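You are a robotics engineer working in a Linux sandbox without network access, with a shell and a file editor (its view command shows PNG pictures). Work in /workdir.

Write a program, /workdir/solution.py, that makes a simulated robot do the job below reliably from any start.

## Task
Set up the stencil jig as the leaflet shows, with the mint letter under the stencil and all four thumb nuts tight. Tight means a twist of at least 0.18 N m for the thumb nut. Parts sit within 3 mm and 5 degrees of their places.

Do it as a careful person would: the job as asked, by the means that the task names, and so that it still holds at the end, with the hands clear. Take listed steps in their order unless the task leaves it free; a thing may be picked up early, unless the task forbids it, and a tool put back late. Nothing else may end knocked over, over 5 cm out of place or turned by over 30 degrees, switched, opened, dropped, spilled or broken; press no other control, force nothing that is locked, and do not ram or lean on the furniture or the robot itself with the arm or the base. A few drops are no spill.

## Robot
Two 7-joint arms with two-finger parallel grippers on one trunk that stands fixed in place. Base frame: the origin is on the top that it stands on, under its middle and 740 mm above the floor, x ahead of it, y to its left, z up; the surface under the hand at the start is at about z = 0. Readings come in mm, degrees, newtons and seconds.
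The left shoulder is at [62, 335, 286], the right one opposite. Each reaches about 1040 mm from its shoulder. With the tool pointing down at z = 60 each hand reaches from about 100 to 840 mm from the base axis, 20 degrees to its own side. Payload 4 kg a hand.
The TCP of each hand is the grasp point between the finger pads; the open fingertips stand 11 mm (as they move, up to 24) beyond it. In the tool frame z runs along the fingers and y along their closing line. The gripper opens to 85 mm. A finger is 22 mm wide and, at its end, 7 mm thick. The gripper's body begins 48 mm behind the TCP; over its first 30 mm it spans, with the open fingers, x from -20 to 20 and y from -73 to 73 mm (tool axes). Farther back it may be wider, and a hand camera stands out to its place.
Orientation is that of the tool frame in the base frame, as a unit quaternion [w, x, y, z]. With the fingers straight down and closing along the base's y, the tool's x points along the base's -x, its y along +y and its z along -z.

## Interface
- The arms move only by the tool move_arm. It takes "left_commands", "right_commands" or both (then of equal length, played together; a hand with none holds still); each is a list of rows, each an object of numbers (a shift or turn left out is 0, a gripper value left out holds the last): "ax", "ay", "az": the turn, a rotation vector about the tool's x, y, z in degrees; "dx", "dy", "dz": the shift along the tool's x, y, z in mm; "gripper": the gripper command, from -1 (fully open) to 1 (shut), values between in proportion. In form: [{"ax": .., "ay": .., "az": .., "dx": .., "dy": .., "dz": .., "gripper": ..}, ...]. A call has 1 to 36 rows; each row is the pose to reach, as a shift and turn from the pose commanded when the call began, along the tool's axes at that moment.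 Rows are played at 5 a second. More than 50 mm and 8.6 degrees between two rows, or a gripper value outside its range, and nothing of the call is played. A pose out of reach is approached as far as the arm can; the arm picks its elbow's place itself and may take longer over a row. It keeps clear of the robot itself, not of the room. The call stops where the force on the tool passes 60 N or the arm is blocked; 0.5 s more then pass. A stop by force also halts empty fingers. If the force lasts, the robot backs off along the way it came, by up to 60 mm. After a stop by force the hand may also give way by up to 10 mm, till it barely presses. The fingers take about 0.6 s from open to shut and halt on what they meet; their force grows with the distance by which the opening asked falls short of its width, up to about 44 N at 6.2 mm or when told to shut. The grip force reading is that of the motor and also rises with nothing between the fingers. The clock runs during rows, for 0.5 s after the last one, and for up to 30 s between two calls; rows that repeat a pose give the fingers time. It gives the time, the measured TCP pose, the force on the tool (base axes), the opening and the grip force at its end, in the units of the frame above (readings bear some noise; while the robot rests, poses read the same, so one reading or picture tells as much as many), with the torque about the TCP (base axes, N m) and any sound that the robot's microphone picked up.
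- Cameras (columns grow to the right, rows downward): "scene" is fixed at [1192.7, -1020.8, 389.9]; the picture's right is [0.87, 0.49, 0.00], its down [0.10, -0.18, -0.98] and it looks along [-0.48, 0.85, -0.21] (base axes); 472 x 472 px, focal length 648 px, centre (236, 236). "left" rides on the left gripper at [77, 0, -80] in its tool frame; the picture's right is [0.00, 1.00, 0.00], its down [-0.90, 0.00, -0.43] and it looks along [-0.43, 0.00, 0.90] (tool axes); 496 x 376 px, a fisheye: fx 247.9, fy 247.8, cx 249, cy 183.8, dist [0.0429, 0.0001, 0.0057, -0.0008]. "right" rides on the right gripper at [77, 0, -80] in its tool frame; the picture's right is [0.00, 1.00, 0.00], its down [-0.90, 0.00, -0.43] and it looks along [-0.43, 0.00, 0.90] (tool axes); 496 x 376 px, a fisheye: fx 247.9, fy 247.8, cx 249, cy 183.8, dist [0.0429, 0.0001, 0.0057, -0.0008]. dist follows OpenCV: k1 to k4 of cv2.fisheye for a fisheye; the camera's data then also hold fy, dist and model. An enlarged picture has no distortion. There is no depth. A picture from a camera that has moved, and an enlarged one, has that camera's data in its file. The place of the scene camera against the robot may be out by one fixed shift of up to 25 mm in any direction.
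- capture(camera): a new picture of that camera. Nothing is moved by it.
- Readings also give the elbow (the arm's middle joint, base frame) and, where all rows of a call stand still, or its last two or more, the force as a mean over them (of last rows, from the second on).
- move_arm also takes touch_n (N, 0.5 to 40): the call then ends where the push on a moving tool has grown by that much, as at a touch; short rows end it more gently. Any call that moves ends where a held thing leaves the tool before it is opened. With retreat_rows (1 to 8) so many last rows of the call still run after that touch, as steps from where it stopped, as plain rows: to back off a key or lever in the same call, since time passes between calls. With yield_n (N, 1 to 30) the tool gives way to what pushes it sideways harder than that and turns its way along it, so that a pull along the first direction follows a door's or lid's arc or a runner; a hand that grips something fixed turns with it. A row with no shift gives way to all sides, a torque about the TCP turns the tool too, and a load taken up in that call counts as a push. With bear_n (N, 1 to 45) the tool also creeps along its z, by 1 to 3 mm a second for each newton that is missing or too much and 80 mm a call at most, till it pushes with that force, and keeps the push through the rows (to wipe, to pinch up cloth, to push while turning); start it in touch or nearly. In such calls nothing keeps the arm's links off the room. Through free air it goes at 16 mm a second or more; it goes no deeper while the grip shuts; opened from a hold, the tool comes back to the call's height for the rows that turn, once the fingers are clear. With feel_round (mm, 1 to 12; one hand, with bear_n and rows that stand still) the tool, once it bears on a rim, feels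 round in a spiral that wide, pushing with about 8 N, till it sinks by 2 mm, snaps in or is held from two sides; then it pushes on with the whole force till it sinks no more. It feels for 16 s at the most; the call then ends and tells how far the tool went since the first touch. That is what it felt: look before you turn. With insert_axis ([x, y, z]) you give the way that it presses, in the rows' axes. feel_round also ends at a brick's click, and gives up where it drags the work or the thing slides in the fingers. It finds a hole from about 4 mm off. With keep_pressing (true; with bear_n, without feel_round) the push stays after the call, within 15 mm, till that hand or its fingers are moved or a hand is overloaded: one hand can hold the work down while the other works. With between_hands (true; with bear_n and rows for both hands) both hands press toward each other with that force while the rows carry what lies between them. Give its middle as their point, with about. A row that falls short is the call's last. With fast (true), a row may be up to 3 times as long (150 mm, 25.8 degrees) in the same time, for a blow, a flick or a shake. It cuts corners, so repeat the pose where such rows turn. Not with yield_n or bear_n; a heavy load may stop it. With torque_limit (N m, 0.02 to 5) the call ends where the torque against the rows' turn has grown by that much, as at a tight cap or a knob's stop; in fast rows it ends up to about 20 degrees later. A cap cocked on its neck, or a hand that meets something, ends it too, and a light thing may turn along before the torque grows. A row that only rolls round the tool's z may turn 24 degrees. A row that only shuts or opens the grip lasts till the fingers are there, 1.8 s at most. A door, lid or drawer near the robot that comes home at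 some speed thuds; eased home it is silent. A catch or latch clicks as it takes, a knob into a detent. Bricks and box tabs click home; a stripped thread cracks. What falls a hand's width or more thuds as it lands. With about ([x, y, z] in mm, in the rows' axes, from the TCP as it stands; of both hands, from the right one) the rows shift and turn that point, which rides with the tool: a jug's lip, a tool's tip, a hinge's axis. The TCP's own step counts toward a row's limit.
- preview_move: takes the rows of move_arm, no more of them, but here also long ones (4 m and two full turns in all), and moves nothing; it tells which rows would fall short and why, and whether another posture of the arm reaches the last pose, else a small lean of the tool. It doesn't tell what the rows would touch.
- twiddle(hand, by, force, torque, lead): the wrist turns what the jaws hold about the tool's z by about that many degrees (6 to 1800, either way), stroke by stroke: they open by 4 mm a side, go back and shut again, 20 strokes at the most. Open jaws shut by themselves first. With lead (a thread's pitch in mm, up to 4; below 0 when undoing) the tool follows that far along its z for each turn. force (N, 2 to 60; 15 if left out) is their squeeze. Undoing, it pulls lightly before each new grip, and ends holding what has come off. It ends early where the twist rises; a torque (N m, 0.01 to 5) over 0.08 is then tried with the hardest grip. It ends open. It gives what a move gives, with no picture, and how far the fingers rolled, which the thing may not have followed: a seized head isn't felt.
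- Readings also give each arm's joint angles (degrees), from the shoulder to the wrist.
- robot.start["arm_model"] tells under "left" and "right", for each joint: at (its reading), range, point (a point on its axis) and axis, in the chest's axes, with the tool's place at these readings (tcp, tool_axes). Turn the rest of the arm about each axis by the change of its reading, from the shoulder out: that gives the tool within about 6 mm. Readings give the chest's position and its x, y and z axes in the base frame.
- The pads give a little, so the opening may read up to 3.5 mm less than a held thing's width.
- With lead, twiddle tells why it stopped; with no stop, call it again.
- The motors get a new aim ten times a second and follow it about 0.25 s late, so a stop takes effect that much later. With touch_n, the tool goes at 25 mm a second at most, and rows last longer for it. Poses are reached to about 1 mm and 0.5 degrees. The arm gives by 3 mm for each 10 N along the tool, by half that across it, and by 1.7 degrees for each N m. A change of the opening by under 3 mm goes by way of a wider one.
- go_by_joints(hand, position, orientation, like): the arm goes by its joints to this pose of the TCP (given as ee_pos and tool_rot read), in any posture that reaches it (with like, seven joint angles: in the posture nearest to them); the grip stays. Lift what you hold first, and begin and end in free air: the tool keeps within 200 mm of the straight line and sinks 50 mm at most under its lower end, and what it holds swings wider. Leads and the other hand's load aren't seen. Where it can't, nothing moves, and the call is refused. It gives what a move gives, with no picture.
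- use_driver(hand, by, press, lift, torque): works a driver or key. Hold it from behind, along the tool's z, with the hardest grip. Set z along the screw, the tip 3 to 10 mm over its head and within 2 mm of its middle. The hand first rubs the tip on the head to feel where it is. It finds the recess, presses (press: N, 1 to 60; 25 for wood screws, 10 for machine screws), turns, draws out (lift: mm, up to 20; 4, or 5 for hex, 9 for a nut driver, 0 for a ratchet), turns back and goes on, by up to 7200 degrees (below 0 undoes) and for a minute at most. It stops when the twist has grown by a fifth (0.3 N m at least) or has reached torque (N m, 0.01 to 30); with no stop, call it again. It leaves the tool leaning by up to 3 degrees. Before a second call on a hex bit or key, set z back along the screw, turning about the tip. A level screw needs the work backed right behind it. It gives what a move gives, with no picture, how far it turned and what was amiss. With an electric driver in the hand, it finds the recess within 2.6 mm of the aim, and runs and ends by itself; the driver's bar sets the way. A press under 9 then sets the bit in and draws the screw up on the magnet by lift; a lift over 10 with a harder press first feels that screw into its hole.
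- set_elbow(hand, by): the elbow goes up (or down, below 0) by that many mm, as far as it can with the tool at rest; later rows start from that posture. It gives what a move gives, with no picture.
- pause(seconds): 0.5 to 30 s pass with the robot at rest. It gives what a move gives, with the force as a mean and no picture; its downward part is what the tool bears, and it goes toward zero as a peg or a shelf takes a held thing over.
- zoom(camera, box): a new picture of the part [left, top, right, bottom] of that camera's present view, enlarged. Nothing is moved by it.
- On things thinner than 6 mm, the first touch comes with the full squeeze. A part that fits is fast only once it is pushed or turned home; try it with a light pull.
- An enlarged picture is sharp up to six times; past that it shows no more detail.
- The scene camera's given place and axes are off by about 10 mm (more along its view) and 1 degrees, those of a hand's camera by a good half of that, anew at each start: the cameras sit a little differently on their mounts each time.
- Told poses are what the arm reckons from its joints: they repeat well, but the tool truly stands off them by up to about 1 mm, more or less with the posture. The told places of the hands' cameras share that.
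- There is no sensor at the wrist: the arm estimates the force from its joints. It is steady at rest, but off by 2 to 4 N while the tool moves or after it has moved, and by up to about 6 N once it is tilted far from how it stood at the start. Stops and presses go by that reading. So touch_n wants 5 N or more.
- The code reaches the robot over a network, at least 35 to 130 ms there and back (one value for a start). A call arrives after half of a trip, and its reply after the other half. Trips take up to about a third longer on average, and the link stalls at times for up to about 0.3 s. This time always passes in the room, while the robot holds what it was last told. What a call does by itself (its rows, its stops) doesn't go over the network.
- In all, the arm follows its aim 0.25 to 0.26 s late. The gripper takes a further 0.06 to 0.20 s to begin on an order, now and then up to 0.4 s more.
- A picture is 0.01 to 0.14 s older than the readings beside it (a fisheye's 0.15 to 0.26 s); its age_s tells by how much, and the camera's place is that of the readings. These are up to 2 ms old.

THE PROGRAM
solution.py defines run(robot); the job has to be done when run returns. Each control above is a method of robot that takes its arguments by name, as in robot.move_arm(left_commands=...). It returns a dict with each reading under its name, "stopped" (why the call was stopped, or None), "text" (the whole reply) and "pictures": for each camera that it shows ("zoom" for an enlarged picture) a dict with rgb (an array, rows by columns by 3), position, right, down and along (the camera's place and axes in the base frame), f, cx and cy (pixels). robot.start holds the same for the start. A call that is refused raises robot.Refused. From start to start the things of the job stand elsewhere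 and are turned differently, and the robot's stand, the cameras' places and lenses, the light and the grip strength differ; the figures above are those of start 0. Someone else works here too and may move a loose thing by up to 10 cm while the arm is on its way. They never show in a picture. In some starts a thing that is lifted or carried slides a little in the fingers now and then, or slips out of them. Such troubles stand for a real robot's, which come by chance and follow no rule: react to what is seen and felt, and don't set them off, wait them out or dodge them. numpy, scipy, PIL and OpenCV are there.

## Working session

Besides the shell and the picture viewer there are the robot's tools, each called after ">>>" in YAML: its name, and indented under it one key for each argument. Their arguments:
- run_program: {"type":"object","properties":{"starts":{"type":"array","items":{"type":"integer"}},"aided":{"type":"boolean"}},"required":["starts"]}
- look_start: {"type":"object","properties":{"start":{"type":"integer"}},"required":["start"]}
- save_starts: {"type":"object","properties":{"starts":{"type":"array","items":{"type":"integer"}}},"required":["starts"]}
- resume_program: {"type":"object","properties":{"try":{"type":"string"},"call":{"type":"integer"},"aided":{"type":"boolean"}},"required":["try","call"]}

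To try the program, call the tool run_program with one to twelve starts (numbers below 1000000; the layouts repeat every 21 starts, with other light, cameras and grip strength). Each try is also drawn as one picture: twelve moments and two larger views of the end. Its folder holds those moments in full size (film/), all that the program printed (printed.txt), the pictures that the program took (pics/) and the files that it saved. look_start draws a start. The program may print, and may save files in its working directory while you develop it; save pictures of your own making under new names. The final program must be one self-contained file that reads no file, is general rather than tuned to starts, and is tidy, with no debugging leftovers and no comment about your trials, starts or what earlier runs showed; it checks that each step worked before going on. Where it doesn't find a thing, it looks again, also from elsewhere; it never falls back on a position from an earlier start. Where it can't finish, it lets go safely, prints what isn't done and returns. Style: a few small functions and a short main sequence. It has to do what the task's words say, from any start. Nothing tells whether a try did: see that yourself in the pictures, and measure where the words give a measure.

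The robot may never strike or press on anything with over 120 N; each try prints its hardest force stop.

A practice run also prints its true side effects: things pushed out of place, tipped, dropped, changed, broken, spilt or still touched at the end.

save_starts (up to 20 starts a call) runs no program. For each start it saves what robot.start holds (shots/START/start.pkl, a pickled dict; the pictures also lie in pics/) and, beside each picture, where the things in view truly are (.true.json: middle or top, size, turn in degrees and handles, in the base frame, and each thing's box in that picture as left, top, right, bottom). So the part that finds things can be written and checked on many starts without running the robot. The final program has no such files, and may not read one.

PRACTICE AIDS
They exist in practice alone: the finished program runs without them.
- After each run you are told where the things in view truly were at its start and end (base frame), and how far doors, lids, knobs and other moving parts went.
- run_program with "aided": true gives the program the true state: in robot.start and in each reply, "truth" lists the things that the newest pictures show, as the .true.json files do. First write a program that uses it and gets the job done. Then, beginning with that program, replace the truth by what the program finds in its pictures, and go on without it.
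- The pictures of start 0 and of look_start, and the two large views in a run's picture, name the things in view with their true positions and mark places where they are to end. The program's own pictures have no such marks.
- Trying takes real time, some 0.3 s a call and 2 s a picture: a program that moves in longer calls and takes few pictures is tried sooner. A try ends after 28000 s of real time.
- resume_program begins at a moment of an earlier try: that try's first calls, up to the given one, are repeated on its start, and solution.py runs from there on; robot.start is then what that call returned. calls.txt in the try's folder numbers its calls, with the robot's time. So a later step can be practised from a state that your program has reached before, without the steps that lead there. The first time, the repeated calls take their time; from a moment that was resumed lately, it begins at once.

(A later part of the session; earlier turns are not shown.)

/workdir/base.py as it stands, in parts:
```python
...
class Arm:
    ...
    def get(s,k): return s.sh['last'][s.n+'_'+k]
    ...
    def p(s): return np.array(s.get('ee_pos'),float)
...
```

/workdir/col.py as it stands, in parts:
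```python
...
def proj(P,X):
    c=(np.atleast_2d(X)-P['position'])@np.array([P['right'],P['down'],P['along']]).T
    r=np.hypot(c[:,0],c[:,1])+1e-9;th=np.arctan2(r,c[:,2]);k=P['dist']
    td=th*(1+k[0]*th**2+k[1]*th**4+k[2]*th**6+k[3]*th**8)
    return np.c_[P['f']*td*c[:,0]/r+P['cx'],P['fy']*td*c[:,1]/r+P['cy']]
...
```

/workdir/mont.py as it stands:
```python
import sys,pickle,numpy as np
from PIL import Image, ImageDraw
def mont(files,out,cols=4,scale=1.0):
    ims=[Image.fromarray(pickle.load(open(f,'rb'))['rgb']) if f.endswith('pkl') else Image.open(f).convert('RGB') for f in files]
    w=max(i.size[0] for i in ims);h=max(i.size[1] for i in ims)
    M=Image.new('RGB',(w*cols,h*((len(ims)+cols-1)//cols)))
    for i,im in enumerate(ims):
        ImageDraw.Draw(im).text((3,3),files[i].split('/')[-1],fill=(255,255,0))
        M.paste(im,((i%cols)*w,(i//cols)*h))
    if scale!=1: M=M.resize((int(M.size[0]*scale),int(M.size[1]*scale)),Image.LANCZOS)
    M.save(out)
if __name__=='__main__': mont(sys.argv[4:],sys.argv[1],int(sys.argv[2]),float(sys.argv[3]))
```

View /workdir/v/a.png

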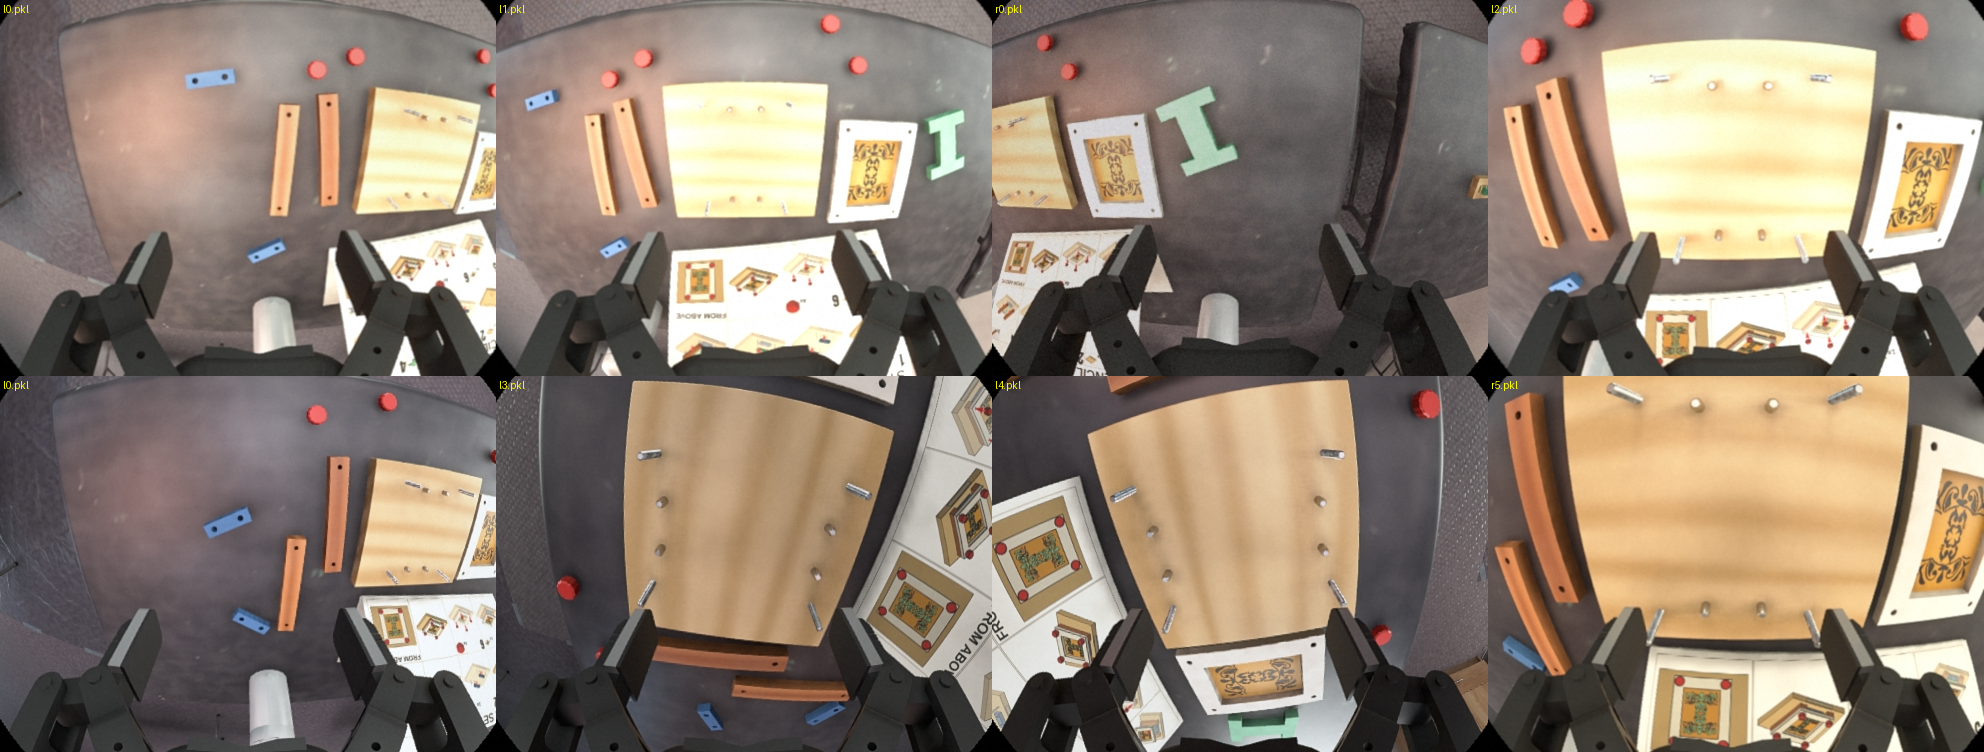

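```bash
cd /workdir; cat > vis0.py <<'E'
import cv2, pickle, numpy as np
from scipy.ndimage import gaussian_filter1d
from scipy.optimize import least_squares
from scipy.spatial.transform import Rotation
np.set_printoptions(suppress=True,precision=2,linewidth=170)
def pose(x=0.,y=0.,z=0.,yaw=0.): return nudge([x,y,z,0,0,yaw])
def nudge(v):
    m=np.eye(4); m[:3,:3]=Rotation.from_rotvec(np.array(v[3:6],float),degrees=True).as_matrix(); m[:3,3]=v[:3]; return m
def apply(m,p): return np.asarray(p,float)@m[:3,:3].T+m[:3,3]
def vec(m): return np.r_[m[:3,3],Rotation.from_matrix(m[:3,:3]).as_rotvec(degrees=True)]
inv=np.linalg.inv
class View:
    def __init__(s,P,mount=np.eye(4)):
        s.P=P; s.rgb=P['rgb'].astype(np.float32)
        s.told=np.eye(4); s.told[:3,:3]=Rotation.from_matrix(np.c_[P['right'],P['down'],P['along']]).as_matrix(); s.told[:3,3]=P['position']
        s.mount=mount; s.off=np.array([-.5,-.5])
    @property
    def cam(s): return s.told@s.mount
    def project(s,X):
        P=s.P;c=apply(inv(s.cam),X)
        if 'dist' in P:
            r=np.hypot(c[...,0],c[...,1])+1e-9;t=np.arctan2(r,c[...,2])
            k=t*np.polyval([*P['dist'][::-1],1],t*t)/r
        else: k=1/np.maximum(c[...,2],1e-3)
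        return c[...,:2]*k[...,None]*[P['f'],P.get('fy',P['f'])]+[P['cx'],P['cy']]+s.off
    def at(s,uv):
        uv=np.asarray(uv,np.float32)
        return cv2.remap(s.rgb,uv[...,0],uv[...,1],cv2.INTER_LINEAR,borderMode=cv2.BORDER_REPLICATE)
def poly(c,step):
    c=np.array(c,float);P=[];N=[]
    for a,b in zip(c,np.roll(c,-1,0)):
        L=np.linalg.norm(b-a);t=(b-a)/L
        for u in np.linspace(2.5,L-2.5,max(3,int(L/step))): P.append(a+t*u);N.append([t[1],-t[0]])
    return np.array(P),np.array(N)
def rect(a,b): return [(a,b),(-a,b),(-a,-b),(a,-b)]
def edges(v,X,N,cin,reach):
    uv=v.project(X);T=np.cross(N,[0,0,1.]);t=v.project(X+.1*T)-uv;n=np.c_[-t[:,1],t[:,0]];n/=np.linalg.norm(n,axis=1)[:,None]
    sc=((v.project(X+.1*N)-uv)*n).sum(1)*10;n*=np.sign(sc)[:,None];t=np.c_[-n[:,1],n[:,0]]
    s=np.arange(-reach-4,reach+4.1,.5)
    pr=sum(v.at(uv[:,None]+n[:,None]*s[None,:,None]+t[:,None]*k) for k in(-1,0,1))/3
    g=np.linalg.norm(gaussian_filter1d(pr,1.5,axis=1,order=1),axis=2)*2
    ins=np.roll(pr,6,1)+8;c=cin+8
    sim=np.exp(-(np.linalg.norm(ins/ins.sum(2,keepdims=True)-c/c.sum(),axis=2)/.08)**2-(np.log(ins.sum(2)/c.sum())/.5)**2)
    pk=(g>=np.roll(g,1,1))&(g>np.roll(g,-1,1))&(abs(s)<=reach)
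    w=pk*sim*g/(g+8)*np.exp(-.5*(s/reach)**2)
    j=w.argmax(1).clip(1,len(s)-2);i=np.arange(len(j))
    a,b,c=g[i,j-1],g[i,j],g[i,j+1]
    d=s[j]+.25*(a-c)/(a-2*b+c-1e-9)
    h,wd=v.rgb.shape[:2]
    ok=(w[i,j]>.2)&(uv>4).all(1)&(uv<[wd-5,h-5]).all(1)
    return ok,uv+n*d[:,None],n
def load(f): return pickle.load(open(f,'rb'))
def calib(files,J,zt=22,verbose=True,free=()):
    V=[View(load(f)) for f in files]
    P,N=poly(rect(110,120),5);N3=np.c_[N,0*N[:,0]]
    x=np.zeros(18)
    # mount6, jig x y z rx ry yaw, bias px, bevel, off fisheye 2, off zoom 2
    sig=np.array([10,10,10,2,2,2,50,50,1e-3,1e-3,1e-3,20,1,1e-3,1e-3,1e-3,1e-3,1e-3])
    for k in free: sig[k]=3
    def model(v,x):
        v.mount=nudge(x[:6]);v.off=-.5+(x[14:16] if 'dist' in v.P else x[16:18])
        T=pose(*J,zt)@nudge(x[6:12]);X=apply(T,np.c_[P,0*P[:,0]]);Nw=N3@T[:3,:3].T
        return X-Nw*x[13],Nw,T
    for reach in(20,8,3,3):
        M=[]
        for v in V:
            X,Nw,T=model(v,x)
            cin=np.median(v.at(v.project(apply(T,np.c_[P*.7,0*P[:,0]]))[None])[0],0)
            M.append(edges(v,X,Nw,cin,reach))
        def res(x,split=False):
            r=[((v.project(model(v,x)[0])-e)*n).sum(1)[ok]+x[12] for v,(ok,e,n) in zip(V,M)]
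            return r if split else np.concatenate(r+[x/sig])
        x=least_squares(res,x,loss='soft_l1',f_scale=.5,x_scale=np.minimum(sig,1)).x
    if verbose: print(x,'rms',np.array([1.48*np.median(abs(r)) for r in res(x,True)]))
    return x,V
if __name__=='__main__':
    for s,J in((0,(460,70)),(14,(460,-30)),(9,(460,70))):
        for h in 'lr':
            d=f'runs/005_start{s}/{h}'
            F=[f'{d}{i}.pkl' for i in range(1,6)];Z=[f'{d}{i}z.pkl' for i in range(2,6)]
            print(s,h);calib(F,J);calib(Z,J);calib(F+Z,J,free=(9,10,13,14,15))
E
time python vis0.py
```

```text
0 l
[-3.07 -0.4  -2.82  0.84  0.17  0.27  0.2   0.56 -0.    0.    0.    0.08  0.16  0.   -0.   -0.    0.    0.  ] rms [0.14 0.17 0.13 0.2  0.22]
[-3.04 -0.22 -2.06  0.93  0.1   0.46  0.17  0.56 -0.    0.    0.   -0.12 -0.5  -0.    0.    0.   -0.    0.  ] rms [0.18 0.15 0.21 0.17]
[-3.05 -0.45 -2.25  0.84  0.13  0.27  0.22  0.49 -0.    0.08  0.05  0.06  0.2   0.34 -0.13 -0.   -0.    0.  ] rms [0.17 0.15 0.12 0.18 0.14 0.2  0.16 0.16 0.16]
0 r
[ 1.2   0.42 -3.07 -0.22  0.31 -0.18 -0.01 -0.1  -0.    0.    0.    0.55  0.04  0.   -0.   -0.    0.    0.  ] rms [0.17 0.16 0.16 0.09 0.12]
[ 1.16  0.66 -2.73 -0.14  0.26 -0.03 -0.08 -0.08 -0.    0.   -0.    0.39 -0.21  0.    0.   -0.    0.    0.  ] rms [0.19 0.36 0.19 0.1 ]
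[ 1.24  0.56 -2.63 -0.17  0.29 -0.27 -0.09 -0.17 -0.    0.11 -0.03  0.62  0.06  0.22 -0.11 -0.1   0.    0.  ] rms [0.17 0.15 0.14 0.12 0.11 0.2  0.28 0.09 0.07]
14 l
[-0.89 -5.61 -0.51  0.07 -0.23 -0.33 -0.25  0.31 -0.    0.    0.    0.13 -0.08  0.   -0.   -0.    0.    0.  ] rms [0.23 0.28 0.2  0.21 1.13]
[-0.07 -4.09  2.61  0.64 -0.53  0.34 -0.25  0.42 -0.   -0.    0.   -0.63 -2.92 -0.   -0.   -0.    0.    0.  ] rms [0.12 0.09 0.16 0.27]
[-0.63 -5.59  2.65  0.09 -0.39  0.25 -0.04  0.4  -0.   -0.05  0.27 -0.47  0.43  2.2  -0.07  0.01  0.   -0.  ] rms [0.52 0.4  0.25 0.22 0.81 0.25 0.23 0.29 1.08]
14 r
[ 0.04 -3.46 -3.66 -0.49 -0.4  -0.28  1.23 -0.82 -0.    0.    0.    0.07  0.08  0.    0.   -0.    0.    0.  ] rms [0.16 0.13 0.17 0.14 0.1 ]
[-1.08 -3.34 -3.68 -0.46 -0.19 -0.37  1.13 -0.7  -0.   -0.   -0.    0.25  0.1  -0.    0.   -0.    0.    0.  ] rms [0.12 0.16 0.13 0.09]
[-0.35 -3.4  -3.53 -0.47 -0.34 -0.36  1.14 -0.77 -0.    0.03 -0.01  0.18  0.14  0.11 -0.06 -0.13  0.    0.  ] rms [0.21 0.16 0.16 0.17 0.08 0.14 0.23 0.18 0.17]
9 l
[ 0.29 -2.67  5.31 -0.38  0.33 -0.27 -0.07 -0.79  0.    0.    0.    0.63  0.1   0.   -0.   -0.    0.    0.  ] rms [0.15 0.12 0.16 0.17 0.14]
[ 0.26 -2.31  5.67 -0.27  0.29 -0.18 -0.13 -0.71  0.    0.    0.    0.51 -0.19  0.   -0.   -0.    0.   -0.  ] rms [0.08 0.24 0.19 0.19]
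[ 0.29 -2.58  5.8  -0.34  0.31 -0.34 -0.07 -0.78  0.    0.07  0.04  0.67  0.14  0.29 -0.1  -0.09  0.    0.  ] rms [0.15 0.12 0.14 0.19 0.12 0.08 0.2  0.12 0.24]
9 r
[-0.33 -1.76  6.17 -0.19  0.71 -0.73  0.5   0.69  0.    0.    0.    0.37  0.25  0.   -0.   -0.    0.    0.  ] rms [0.17 0.18 0.2  0.23 0.25]
[ 0.84 -1.52  6.31 -0.11  0.33 -0.29  0.45  0.73  0.    0.    0.   -0.18  0.22  0.   -0.   -0.    0.   -0.  ] rms [0.1  0.22 0.21 0.2 ]
[ 0.13 -1.65  6.46 -0.13  0.58 -0.83  0.47  0.64  0.    0.12  0.01  0.41  0.24  0.11 -0.19 -0.12 -0.    0.  ] rms [0.28 0.23 0.15 0.23 0.22 0.16 0.23 0.12 0.48]
real	0m9.198s
user	0m16.990s
sys	0m0.299s
```

```bash
cd /workdir; cat > m1.py <<'E'
from vis0 import *
from PIL import Image
def ortho(v,T,x0,y0,z,half,res):
    a=np.arange(-half,half+1e-6,res);X,Y=np.meshgrid(a+x0,a+y0,indexing='ij')
    return v.at(v.project(apply(T,np.stack([X,Y,0*X+z],-1)))).astype(np.uint8)
if __name__=='__main__':
  rows=[]
  for s,h,J in((9,'l',(460,70)),(0,'r',(460,70))):
    d=f'runs/005_start{s}/{h}'
    x,V=calib([f'{d}{i}.pkl' for i in range(1,6)]+[f'{d}{i}z.pkl' for i in range(2,6)],J,free=(13,))
    T=pose(*J,0)@nudge(x[6:12])
    for v in V[5:8]:
        r=[]
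        for px,py,z,rad in [(80,61,65,3),(80,-61,65,3),(-80,61,65,3),(-80,-61,65,3),(80,61,22,3),(72,22,36,4),(72,-22,36,4),(-72,22,36,4),(-72,-22,36,4)]:
            im=ortho(v,T,px,py,z,8,.08).copy();cv2.circle(im,(100,100),int(rad/.08),(255,0,0),1);cv2.drawMarker(im,(100,100),(255,0,0),0,25);r.append(im)
        rows.append(np.hstack(r))
  Image.fromarray(np.vstack(rows)).save('v/a.png')
E
python m1.py; python mont.py v/b.png 3 1 runs/005_start14/{l5,l5z}.pkl runs/005_start0/l2z.pkl
```

```text
[ 0.16 -2.56  5.84 -0.34  0.32 -0.21 -0.11 -0.72  0.    0.    0.    0.56  0.15  0.31 -0.   -0.    0.    0.  ] rms [0.19 0.14 0.15 0.21 0.11 0.13 0.21 0.14 0.19]
[ 1.06  0.46 -2.6  -0.2   0.3  -0.08 -0.06 -0.09 -0.    0.   -0.    0.45  0.07  0.26 -0.   -0.    0.    0.  ] rms [0.17 0.19 0.2  0.1  0.12 0.22 0.35 0.15 0.06]
```

View /workdir/v/a.png

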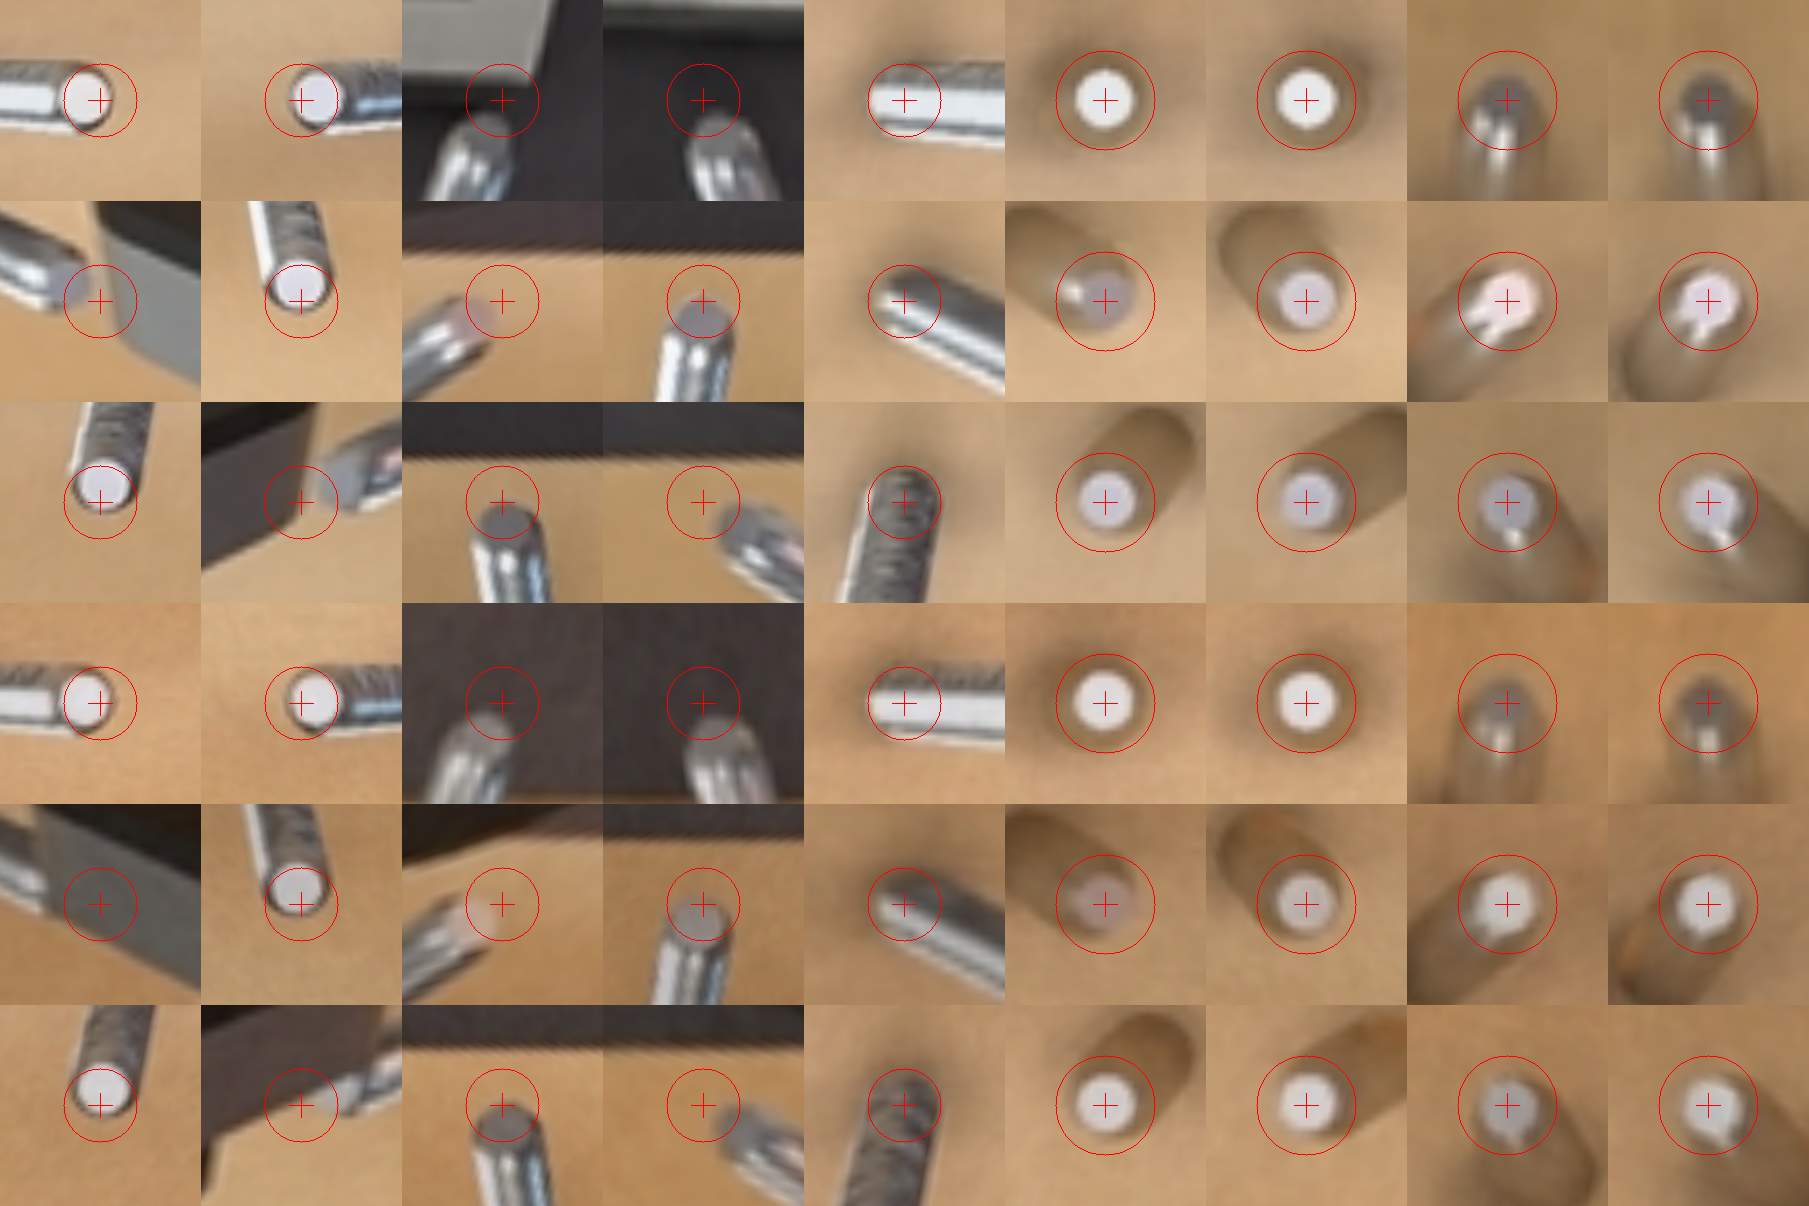

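View /workdir/v/b.png

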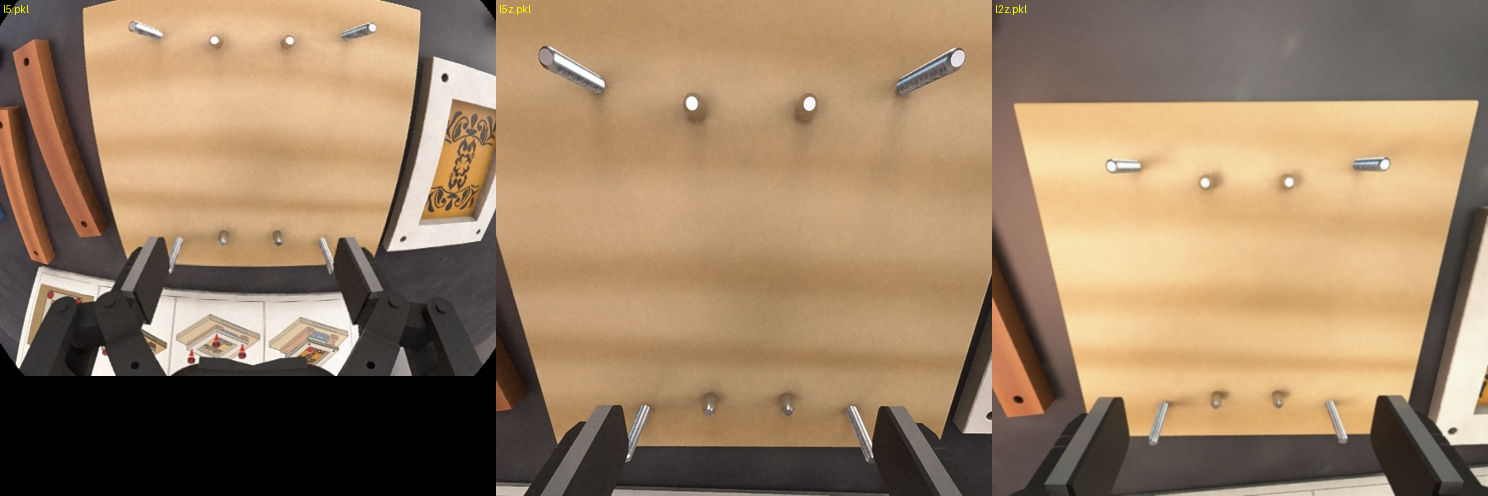

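```bash
cd /workdir; cat > m2.py <<'E'
from m1 import *
d='runs/004_start4/'
xr,_=calib([d+f'r{i}{z}.pkl' for i in range(4) for z in('','z')],(460,70),free=(13,))
xl,_=calib([d+f'l{i}{z}.pkl' for i in range(4) for z in('','z')],(460,70),free=(13,))
def circ(c,r,n=16):
    a=np.arange(n)*2*np.pi/n;N=np.c_[np.cos(a),np.sin(a)];return np.array(c)+r*N,-N
def cat(L): return np.vstack([l[0] for l in L]),np.vstack([l[1] for l in L])
def pol(c,n=12):
    c=np.array(c,float);P=[];N=[]
    for a,b in zip(c,np.roll(c,-1,0)):
        t=(b-a)/np.linalg.norm(b-a)
        for u in np.linspace(.1,.9,n): P.append(a+(b-a)*u);N.append([t[1],-t[0]])
    return np.array(P),np.array(N)
def fit(name,files,xm,T0,shape,q0,inner):
    V=[View(load(d+f+'.pkl'),nudge(xm[:6])) for f in files]
    x=np.r_[np.zeros(4),q0]
    def model(x):
        T=T0@pose(*x[:4]);P,N=shape(x[4:]);return apply(T,np.c_[P,0*P[:,0]]),np.c_[N,0*N[:,0]]@T[:3,:3].T,T
    for reach in(10,5,3,3):
        X,N,T=model(x);M=[]
        for v in V:
            ok,e,n=edges(v,X,N,np.median(v.at(v.project(apply(T,inner))[None])[0],0),reach)
            vis=((v.cam[:3,3]-X)*N).sum(1)>5;vis[nb[name]:]=False
            M.append((ok&~vis,e,n))
        res=lambda x:np.concatenate([((v.project(model(x)[0])-e)*n).sum(1)[ok] for v,(ok,e,n) in zip(V,M)]+[(x[4:]-q0)*.05])
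        x=least_squares(res,x,loss='cauchy',f_scale=.5).x
    print(name,vec(model(x)[2]),x[4:],np.median(abs(res(x)))*1.48);return V,model(x)[2]
nb=dict(frame=96,rail=48,stop=48,letter=999)
S=[(1,1),(1,-1),(-1,1),(-1,-1)]
V,T=fit('frame',['r4','r5','r6','r4z','r5z','r6z','r1'],xr,pose(476,-155,13,-2),lambda q:cat([pol(rect(*q[:2])),pol(rect(*q[2:4])[::-1])]+[circ(q[4:6]*s,q[6]) for s in S]),[95,76,62,46,80,61,3.7],[[0,60,0],[0,-60,0],[80,0,0],[-80,0,0]])
a=ortho(V[3],T,0,0,-12,70,.25);ims=[a,a[::-1,::-1]]
fit('rail',['l4','l4z','l1','l0','l6'],xl,pose(464,251,18,2),lambda q:cat([pol(rect(*q[:2]))]+[circ((q[2]*s,q[4]),q[3]) for s in(1,-1)]),[95,15,80,3.7,0],[[0,0,0],[-40,0,0]])
fit('stop',['l6','l6z','l5','l4'],xl,pose(496,395,16,83),lambda q:cat([pol(rect(*q[:2]))]+[circ((q[2]*s,q[4]),q[3]) for s in(1,-1)]),[36,11,22,4.4,0],[[0,0,0],[-4,0,0]])
def let(q):
    a,b,c,e=q;h=[(a,-b),(a,b),(c,b),(c,e),(-c,e),(-c,b)];return pol(h+[(-x,-y) for x,y in h])
V,T=fit('letter',['r7','r7z','r4'],xr,pose(448,-330,18,4),let,[60,45,38,19],[[0,0,0],[-4,0,0]])
v=View(load(d+'r8z.pkl'),nudge(xr[:6]));ims.append(ortho(v,np.eye(4),611,-56,19,20,20/280))
Image.fromarray(np.hstack(ims)).save('v/a.png')
E
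python m2.py
```

```text
[-0.31  1.58 -1.79  0.43 -0.75  3.3  -0.31 -0.83  0.   -0.   -0.   -3.11  0.19  0.08 -0.    0.    0.   -0.  ] rms [0.24 0.11 0.21 0.24 0.11 0.11 0.16 0.2 ]
[ 1.74  0.65 14.55  0.2   0.38 -0.23  0.42  0.36  0.   -0.   -0.    0.81  0.07 -0.07 -0.    0.    0.   -0.  ] rms [0.2  0.18 0.22 0.27 0.1  0.17 0.14 0.27]
frame [ 475.49 -155.45    8.99    0.      0.     -4.62] [95.25 76.23 63.94 48.07 80.12 61.09  3.49] 0.37114478481372204
rail [463.87 251.57  15.55   0.     0.     2.62] [94.29 14.94 79.57  3.48 -0.13] 0.540895350668325
stop [495.75 394.96  10.74   0.     0.    83.49] [36.49 11.39 22.35  4.56 -0.31] 0.4220260062640639
letter [ 448.13 -330.31   11.59    0.      0.      0.45] [60.77 45.53 37.28 20.29] 0.13532592638477117
```

View /workdir/v/a.png

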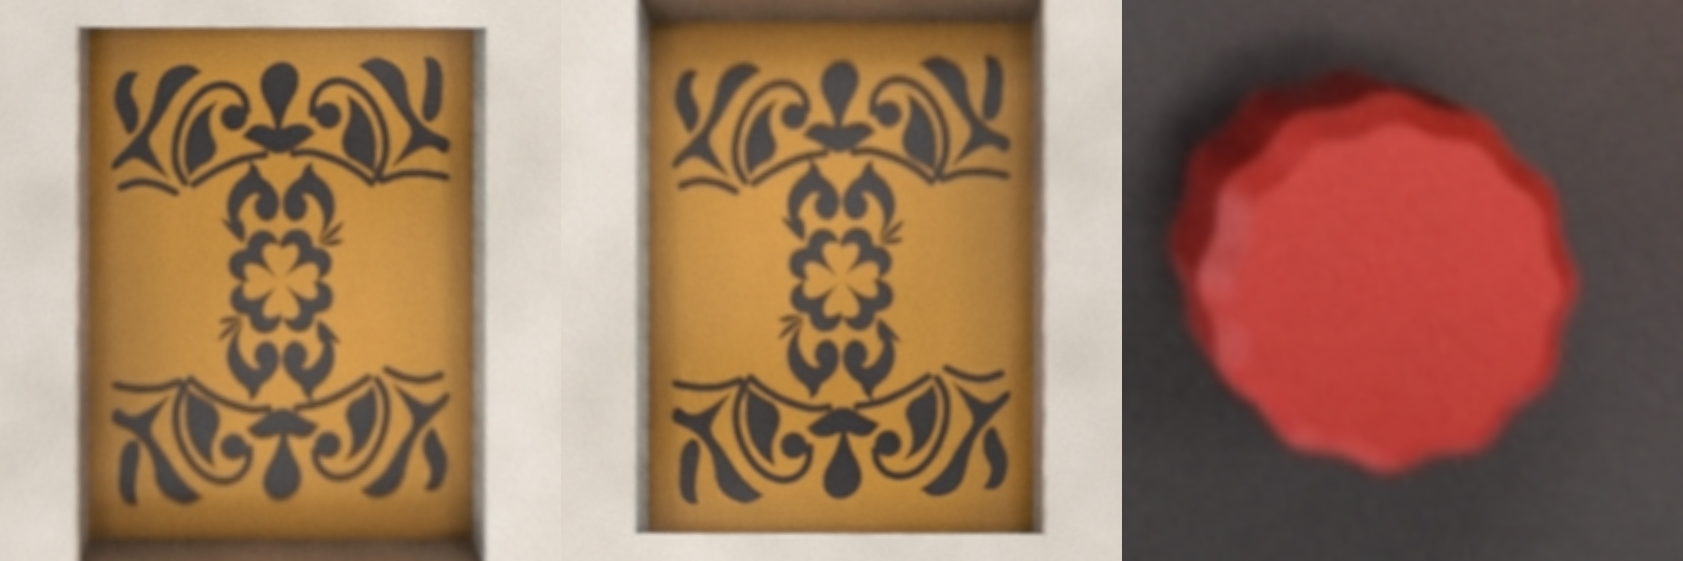

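```bash
cd /workdir; mkdir -p src; cat > src/a_vision.py <<'E'
"""Sets up the stencil jig: end stops, letter, side rails, stencil frame, thumb nuts.

Lengths are in mm, angles in degrees, poses are 4 x 4 matrices in the base frame.
A part's own frame lies in the middle of its top face, with x along its long side.
"""
from dataclasses import dataclass

import cv2
import numpy as np
from scipy.ndimage import gaussian_filter1d, maximum_filter
from scipy.optimize import least_squares
from scipy.spatial.transform import Rotation

inv = np.linalg.inv
norm = np.linalg.norm


class Failure(Exception):
    """A step that could not be done."""


# ---------------------------------------------------------------- poses

def pose(x=0.0, y=0.0, z=0.0, rx=0.0, ry=0.0, rz=0.0):
    m = np.eye(4)
    m[:3, :3] = Rotation.from_rotvec(np.radians([rx, ry, rz])).as_matrix()
    m[:3, 3] = x, y, z
    return m


def numbers(m):
    """The shift and the rotation vector of a pose."""
    return np.r_[m[:3, 3], np.degrees(Rotation.from_matrix(m[:3, :3]).as_rotvec())]


def apply(m, points):
    return np.asarray(points, float) @ m[:3, :3].T + m[:3, 3]


def heading(m):
    return np.degrees(np.arctan2(m[1, 0], m[0, 0]))


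def at_height(m, z):
    return pose(z=z - m[2, 3]) @ m


def pointing_down(x, y, z, turn=0.0):
    """A tool pose; with no turn the hand's camera is on the side away from the robot."""
    return pose(x, y, z, rz=turn) @ pose(rx=180)


# ---------------------------------------------------------------- the parts

def box(x, y):
    return [(x, y), (-x, y), (-x, -y), (x, -y)]


def circle(radius, centre=(0, 0), sides=16):
    angles = np.arange(sides) * 2 * np.pi / sides
    return np.c_[np.cos(angles), np.sin(angles)] * radius + centre


def along_outline(corners, spacing):
    """Points on a closed outline, each followed by its outward normal."""
    corners = np.array(corners, float)
    rows = []
    for a, b in zip(corners, np.roll(corners, -1, axis=0)):
        length = norm(b - a)
        count = int(np.clip(length / spacing, 1, 30))
        for share in (np.arange(count) + 1) / (count + 1):
            rows.append([*(a + (b - a) * share), 0, (b - a)[1] / length, (a - b)[0] / length, 0])
    return np.array(rows)


@dataclass(eq=False)
class Part:
    name: str
    outline: list
    height: float
    contrast: tuple       # weights of red, green and blue that set it off from its background
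    hues: tuple
    saturations: tuple
    width: float = 0.0    # between the fingers
    holes: tuple = ()
    bore: float = 3.5
    window: tuple = ()
    round: bool = False

    def __post_init__(self):
        edges = [along_outline(self.outline, 2.5)]
        self.outer = len(edges[0])
        if self.window:
            edges.append(along_outline(self.window[::-1], 5))
        edges += [along_outline(circle(self.bore, hole)[::-1], 5) for hole in self.holes]
        self.points, self.normals = np.hsplit(np.vstack(edges), 2)
        self.face = (self.points - 5 * self.normals)[:self.outer]


STUDS = box(80, 61)
STUD_HEIGHT = 40
PIN_HEIGHT = 14
HALF_LETTER = [(60, -45), (60, 45), (37, 45), (37, 20), (-37, 20), (-37, 45)]

JIG = Part("jig", box(109.8, 119.8), 25, (1, 0, -0.5), (20, 70), (0.08, 0.7))
STOP = Part("end stop", box(36, 11), 16, (-1, 0, 1), (180, 240), (0.18, 1), 22,
            ((22, 0), (-22, 0)), 4.5)
LETTER = Part("letter", HALF_LETTER + [(-x, -y) for x, y in HALF_LETTER], 18,
              (-1, 2, -0.7), (95, 185), (0.06, 1), 40)
RAIL = Part("side rail", box(95, 15), 18, (1, 0, -1), (8, 45), (0.3, 1), 30, ((80, 0), (-80, 0)))
FRAME = Part("stencil frame", box(95, 76), 13, (0, 0, 1), (-60, 300), (0, 0.25), 28,
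             STUDS, window=box(64, 48))
NUT = Part("thumb nut", circle(13.5, sides=72), 17.5, (1, -2, 1), (-15, 14), (0.3, 1), 27.5,
           round=True)


# ---------------------------------------------------------------- seeing

def fingertip(gap):
    """How far the fingertips stand beyond the TCP at this opening."""
    return np.sqrt(57 ** 2 - (gap / 2 - 6) ** 2) - 33


class View:
    """A picture from a hand's camera; mount is the correction to that camera's told pose."""

    def __init__(self, picture, tool, gap, mount):
        self.picture, self.tool, self.gap, self.mount = picture, tool, gap, mount
        self.rgb = np.asarray(picture["rgb"], np.float32)
        axes = np.c_[picture["right"], picture["down"], picture["along"]]
        self.told = pose(*picture["position"])
        self.told[:3, :3] = Rotation.from_matrix(axes).as_matrix()

    @property
    def camera(self):
        return self.told @ self.mount

    def project(self, points):
        lens = self.picture
        local = apply(inv(self.camera), points)
        if "dist" in lens:
            radius = norm(local[..., :2], axis=-1) + 1e-9
            angle = np.arctan2(radius, local[..., 2])
            scale = angle * np.polyval([*lens["dist"][::-1], 1], angle ** 2) / radius
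        else:
            scale = 1 / np.maximum(local[..., 2], 1)
        focal = [lens["f"], lens.get("fy", lens["f"])]
        return local[..., :2] * scale[..., None] * focal + [lens["cx"] - 0.5, lens["cy"] - 0.5]

    def colours(self, pixels):
        grid = np.float32(pixels).reshape(len(pixels), -1, 2)
        found = cv2.remap(self.rgb, grid, None, cv2.INTER_LINEAR, borderMode=cv2.BORDER_REPLICATE)
        return found.reshape(*pixels.shape[:-1], 3)

    def shows(self, points):
        """Which points lie in the picture and are not hidden by the hand itself."""
        pixels = self.project(points)
        inside = ((pixels > 4) & (pixels < np.array(self.rgb.shape[1::-1]) - 5)).all(axis=1)
        eye = self.camera[:3, 3]
        rays = points - eye
        lengths = norm(rays, axis=1, keepdims=True)
        shares = np.minimum(np.arange(55, 160, 3) / lengths, 1)
        x, y, z = apply(inv(self.tool), eye + rays[:, None] * shares[..., None]).T
        beside = abs(y) - self.gap / 2
        finger = (abs(x) < 13) & (beside > -1.5) & (beside < 16) & (z < fingertip(self.gap) + 1)
        links = (abs(x) < 21) & (beside > -4 - self.gap / 5) & (z < fingertip(self.gap) - 38)
        body = (abs(x) < 21) & (z < -46)
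        return inside & ~((finger | links | body) & (abs(y) < 75)).any(axis=0)


def silhouette(part, view, placed):
    """The part's edge points; where a side faces the camera, its foot is the edge."""
    eye = apply(inv(placed), view.camera[:3, 3])
    facing = ((eye - part.points) * part.normals).sum(axis=1) > 0
    facing[part.outer:] = False
    return part.points - np.outer(facing, [0, 0, 11.5 if part.round else part.height])


def face_colour(part, view, placed):
    points = apply(placed, part.face)
    shown = view.shows(points)
    return np.median(view.colours(view.project(points[shown] if shown.any() else points)), axis=0)


def likeness(colours, colour):
    a, b = colours + 8, colour + 8
    tint = norm(a / a.sum(axis=-1, keepdims=True) - b / b.sum(), axis=-1)
    shade = np.log(a.sum(axis=-1) / b.sum())
    return np.exp(-(tint / 0.11) ** 2 - (shade / np.where(shade > 0, 0.35, 0.8)) ** 2)


def find_edges(part, view, placed, reach):
    """Looks across each expected edge for the true one.

    Gives the part's points, the pixels found for them, the directions searched
    and the number of points that should have been seen.
    """
    local = silhouette(part, view, placed)
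    shown = view.shows(apply(placed, local))
    if not shown.any():
        return local[:0], np.zeros((0, 2)), np.zeros((0, 2)), 0
    local, normals = local[shown], part.normals[shown]
    pixels = view.project(apply(placed, local))
    along = view.project(apply(placed, local + np.cross(normals, [0, 0, 0.1]))) - pixels
    along /= norm(along, axis=1, keepdims=True)
    across = along[:, ::-1] * [-1, 1]
    scale = ((view.project(apply(placed, local + normals)) - pixels) * across).sum(axis=1)
    across *= np.sign(scale)[:, None]
    limit = np.clip(abs(scale) * reach, 2.5, 90)[:, None]
    steps = np.arange(-limit.max() - 5, limit.max() + 5, 0.5)
    line = pixels[:, None] + across[:, None] * steps[:, None]
    profile = sum(view.colours(line + along[:, None] * k) for k in (-1, 0, 1)) / 3
    slope = 2 * norm(gaussian_filter1d(profile, 1.6, axis=1, order=1), axis=2)
    peak = (slope >= np.roll(slope, 1, axis=1)) & (slope > np.roll(slope, -1, axis=1))
    alike = likeness(profile, face_colour(part, view, placed))
    merit = peak * (abs(steps) <= limit) * slope / (slope + 6) * np.exp(-0.5 * (steps / limit) ** 2)
    merit *= np.roll(alike, 5, axis=1) * (1 - 0.6 * np.roll(alike, -5, axis=1))
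    rows, best = np.arange(len(local)), merit.argmax(axis=1).clip(1, len(steps) - 2)
    before, top, after = (slope[rows, best + k] for k in (-1, 0, 1))
    offset = steps[best] + 0.25 * (before - after) / (before - 2 * top + after - 1e-6)
    good = merit[rows, best] > 0.14
    return local[good], (pixels + across * offset[:, None])[good], across[good], len(local)


def edge_errors(views, edges, placed):
    return np.concatenate([((view.project(apply(placed, local)) - pixels) * across).sum(axis=1)
                           for view, (local, pixels, across, _) in zip(views, edges)])


LYING = (10, 10, 0, 0, 0, 10)
FREE = (10, 10, 10, 3, 3, 10)


def fit(part, views, guess, leeway=LYING, reach=6.0, mount_leeway=(0,) * 6):
    """Fits the part's edges to the views; gives its pose and the share of edges that agree.

    With a mount_leeway, the views' common mount is corrected as well.
    """
    leeway = np.r_[leeway, mount_leeway]
    free = leeway > 0
    mount = views[0].mount

    def unpack(values):
        change = np.zeros(12)
        change[free] = values * leeway[free]
        for view in views:
            view.mount = mount @ pose(*change[6:])
        return guess @ pose(*change[:6])

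    values = np.zeros(free.sum())
    for distance, slack in ((reach, 3), (reach / 2, 1.5), (reach / 4, 0.7), (0.8, 0.5)):
        edges = [find_edges(part, view, unpack(values), distance) for view in views]
        values = least_squares(lambda v: np.r_[edge_errors(views, edges, unpack(v)), 2 * v],
                               values, loss="cauchy", f_scale=slack, max_nfev=40).x
    placed = unpack(values)
    agreeing = (abs(edge_errors(views, edges, placed)) < 1.5).sum()
    return placed, agreeing / max(sum(edge[3] for edge in edges), 0.3 * len(part.points))


def candidates(part, view, top, cell=2.5):
    """Poses at which the picture, seen as a plane at this height, has the part's outline."""
    xs, ys = np.arange(150, 800, cell), view.camera[1, 3] + np.arange(-450, 450, cell)
    plane = np.stack([*np.meshgrid(xs, ys), np.full((len(ys), len(xs)), top)], axis=-1)
    image = view.colours(view.project(plane)) @ np.float32(part.contrast)
    image = cv2.GaussianBlur(image, (0, 0), 1.8 if part is JIG else 1.0)
    slopes = np.gradient(image)[::-1]
    slopes = slopes / (np.hypot(*slopes) + 4)
    half = int(norm(part.points, axis=1).max() / cell) + 2
    turns = [0] if part.round else np.arange(-90, 90, 90 / half)
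    best, best_turn = np.zeros_like(image), np.zeros_like(image)
    for turn in turns:
        spots = np.rint(apply(pose(rz=turn), part.points[:part.outer]) / cell).astype(int) + half
        kernel = np.zeros((2 * half + 1, 2 * half + 1, 3), np.float32)
        np.add.at(kernel, (spots[:, 1], spots[:, 0]), apply(pose(rz=turn), part.normals[:part.outer]))
        score = sum(cv2.filter2D(slopes[k], -1, kernel[..., k]) for k in (0, 1)) / part.outer
        best_turn[score > best] = turn
        best = np.maximum(best, score)
    peaks = np.argwhere((best == maximum_filter(best, 9)) & (best > 0.3))
    peaks = sorted(peaks, key=lambda peak: -best[tuple(peak)])
    return [pose(xs[column], ys[row], top, rz=best_turn[row, column]) for row, column in peaks]


def has_its_colours(part, view, placed):
    colour = face_colour(part, view, placed)
    hue, saturation, value = cv2.cvtColor(np.float32([[colour / 255]]), cv2.COLOR_RGB2HSV)[0, 0]
    return (part.hues[0] <= (hue + 60) % 360 - 60 <= part.hues[1] and value > 0.25
            and part.saturations[0] <= saturation <= part.saturations[1])


def overlaps(part, placed, point, margin=0.0):
    local = apply(inv(placed), point)
    return cv2.pointPolygonTest(np.float32(part.outline), tuple(local[:2]), True) > -margin


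def detect(part, view, floor=0.0, leeway=LYING, reach=6.0):
    """All such parts that lie flat at this height in the view, the surest first."""
    found = []
    likely = [guess for guess in candidates(part, view, floor + part.height)[:60]
              if has_its_colours(part, view, guess)]
    for guess in likely[:12]:
        if any(overlaps(part, other, guess[:3, 3]) for other in found):
            continue
        placed, support = fit(part, [view], guess, leeway, reach)
        shown = view.shows(apply(placed, part.points)).mean()
        if support > 0.7 and shown > 0.7 and has_its_colours(part, view, placed):
            found.append(placed)
    return found
E
cat > t1.py <<'E'
import sys,pickle,time,json
sys.path.insert(0,'src')
from a_vision import *
np.set_printoptions(suppress=True,precision=1,linewidth=170)
def LV(f,mount=np.eye(4)):
    P=pickle.load(open(f,'rb'));T=np.eye(4);T[:3,:3]=P['tR'];T[:3,3]=P['tp'];return View(P,T,P['gap'],mount)
if __name__=='__main__':
  for s in(0,14,9):
    for h in 'lr':
        t=time.time()
        V=[LV(f'runs/005_start{s}/{h}{i}.pkl') for i in range(5)]
        J=detect(JIG,V[1],leeway=FREE,reach=12)
        print(s,h,[numbers(j) for j in J],time.time()-t)
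        j=pose(*J[0][:2,3],25,rz=heading(J[0]))
        j,sup=fit(JIG,V,j,reach=15,mount_leeway=(10,10,10,1,1,1));print(numbers(j),sup,numbers(V[0].mount),time.time()-t)
        for p in(STOP,RAIL,LETTER,FRAME,NUT):
            for v in V[:2]:
                F=detect(p,v)
                if F: print('  ',p.name,[(str(numbers(f)[[0,1,5]]),round(float(fit(p,[v],f)[1]),2)) for f in F])
        print(time.time()-t)
E
python t1.py
```

```text
0 l [] 2.3123152256011963Traceback (most recent call last):
  File "/workdir/t1.py", line 14, in <module>
    j=pose(*J[0][:2,3],25,rz=heading(J[0]))
            ~^^^
IndexError: list index out of range
```

```bash
cd /workdir; cat > t2.py <<'E'
from t1 import *
v=LV('runs/005_start0/l1.pkl')
C=candidates(JIG,v,25)
print(len(C),[numbers(c) for c in C[:4]])
for c in C[:2]+[pose(460,70,25)]:
    p,s=fit(JIG,[v],c,FREE,12);print(numbers(p),s,has_its_colours(JIG,v,p),v.shows(apply(p,JIG.points)).mean())
E
python t2.py
```

```text
6 [array([392.5,  44.8,  25. ,   0. ,   0. ,   4.2]), array([390. ,  99.8,  25. ,   0. ,   0. ,   6.9]), array([ 562.5, -165.2,   25. ,    0. ,    0. ,  -90. ]), array([ 422.5, -170.2,   25. ,    0. ,    0. ,    4.2])]
[394.2  38.3  24.5   5.4  -0.2   2.1] 0.4666666666666667 True 1.0
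[390.1  97.8  26.2   5.8   0.7   1.8] 0.39166666666666666 False 1.0
[453.4  68.9  22.7   0.2   0.8   0.2] 1.0 True 1.0
```

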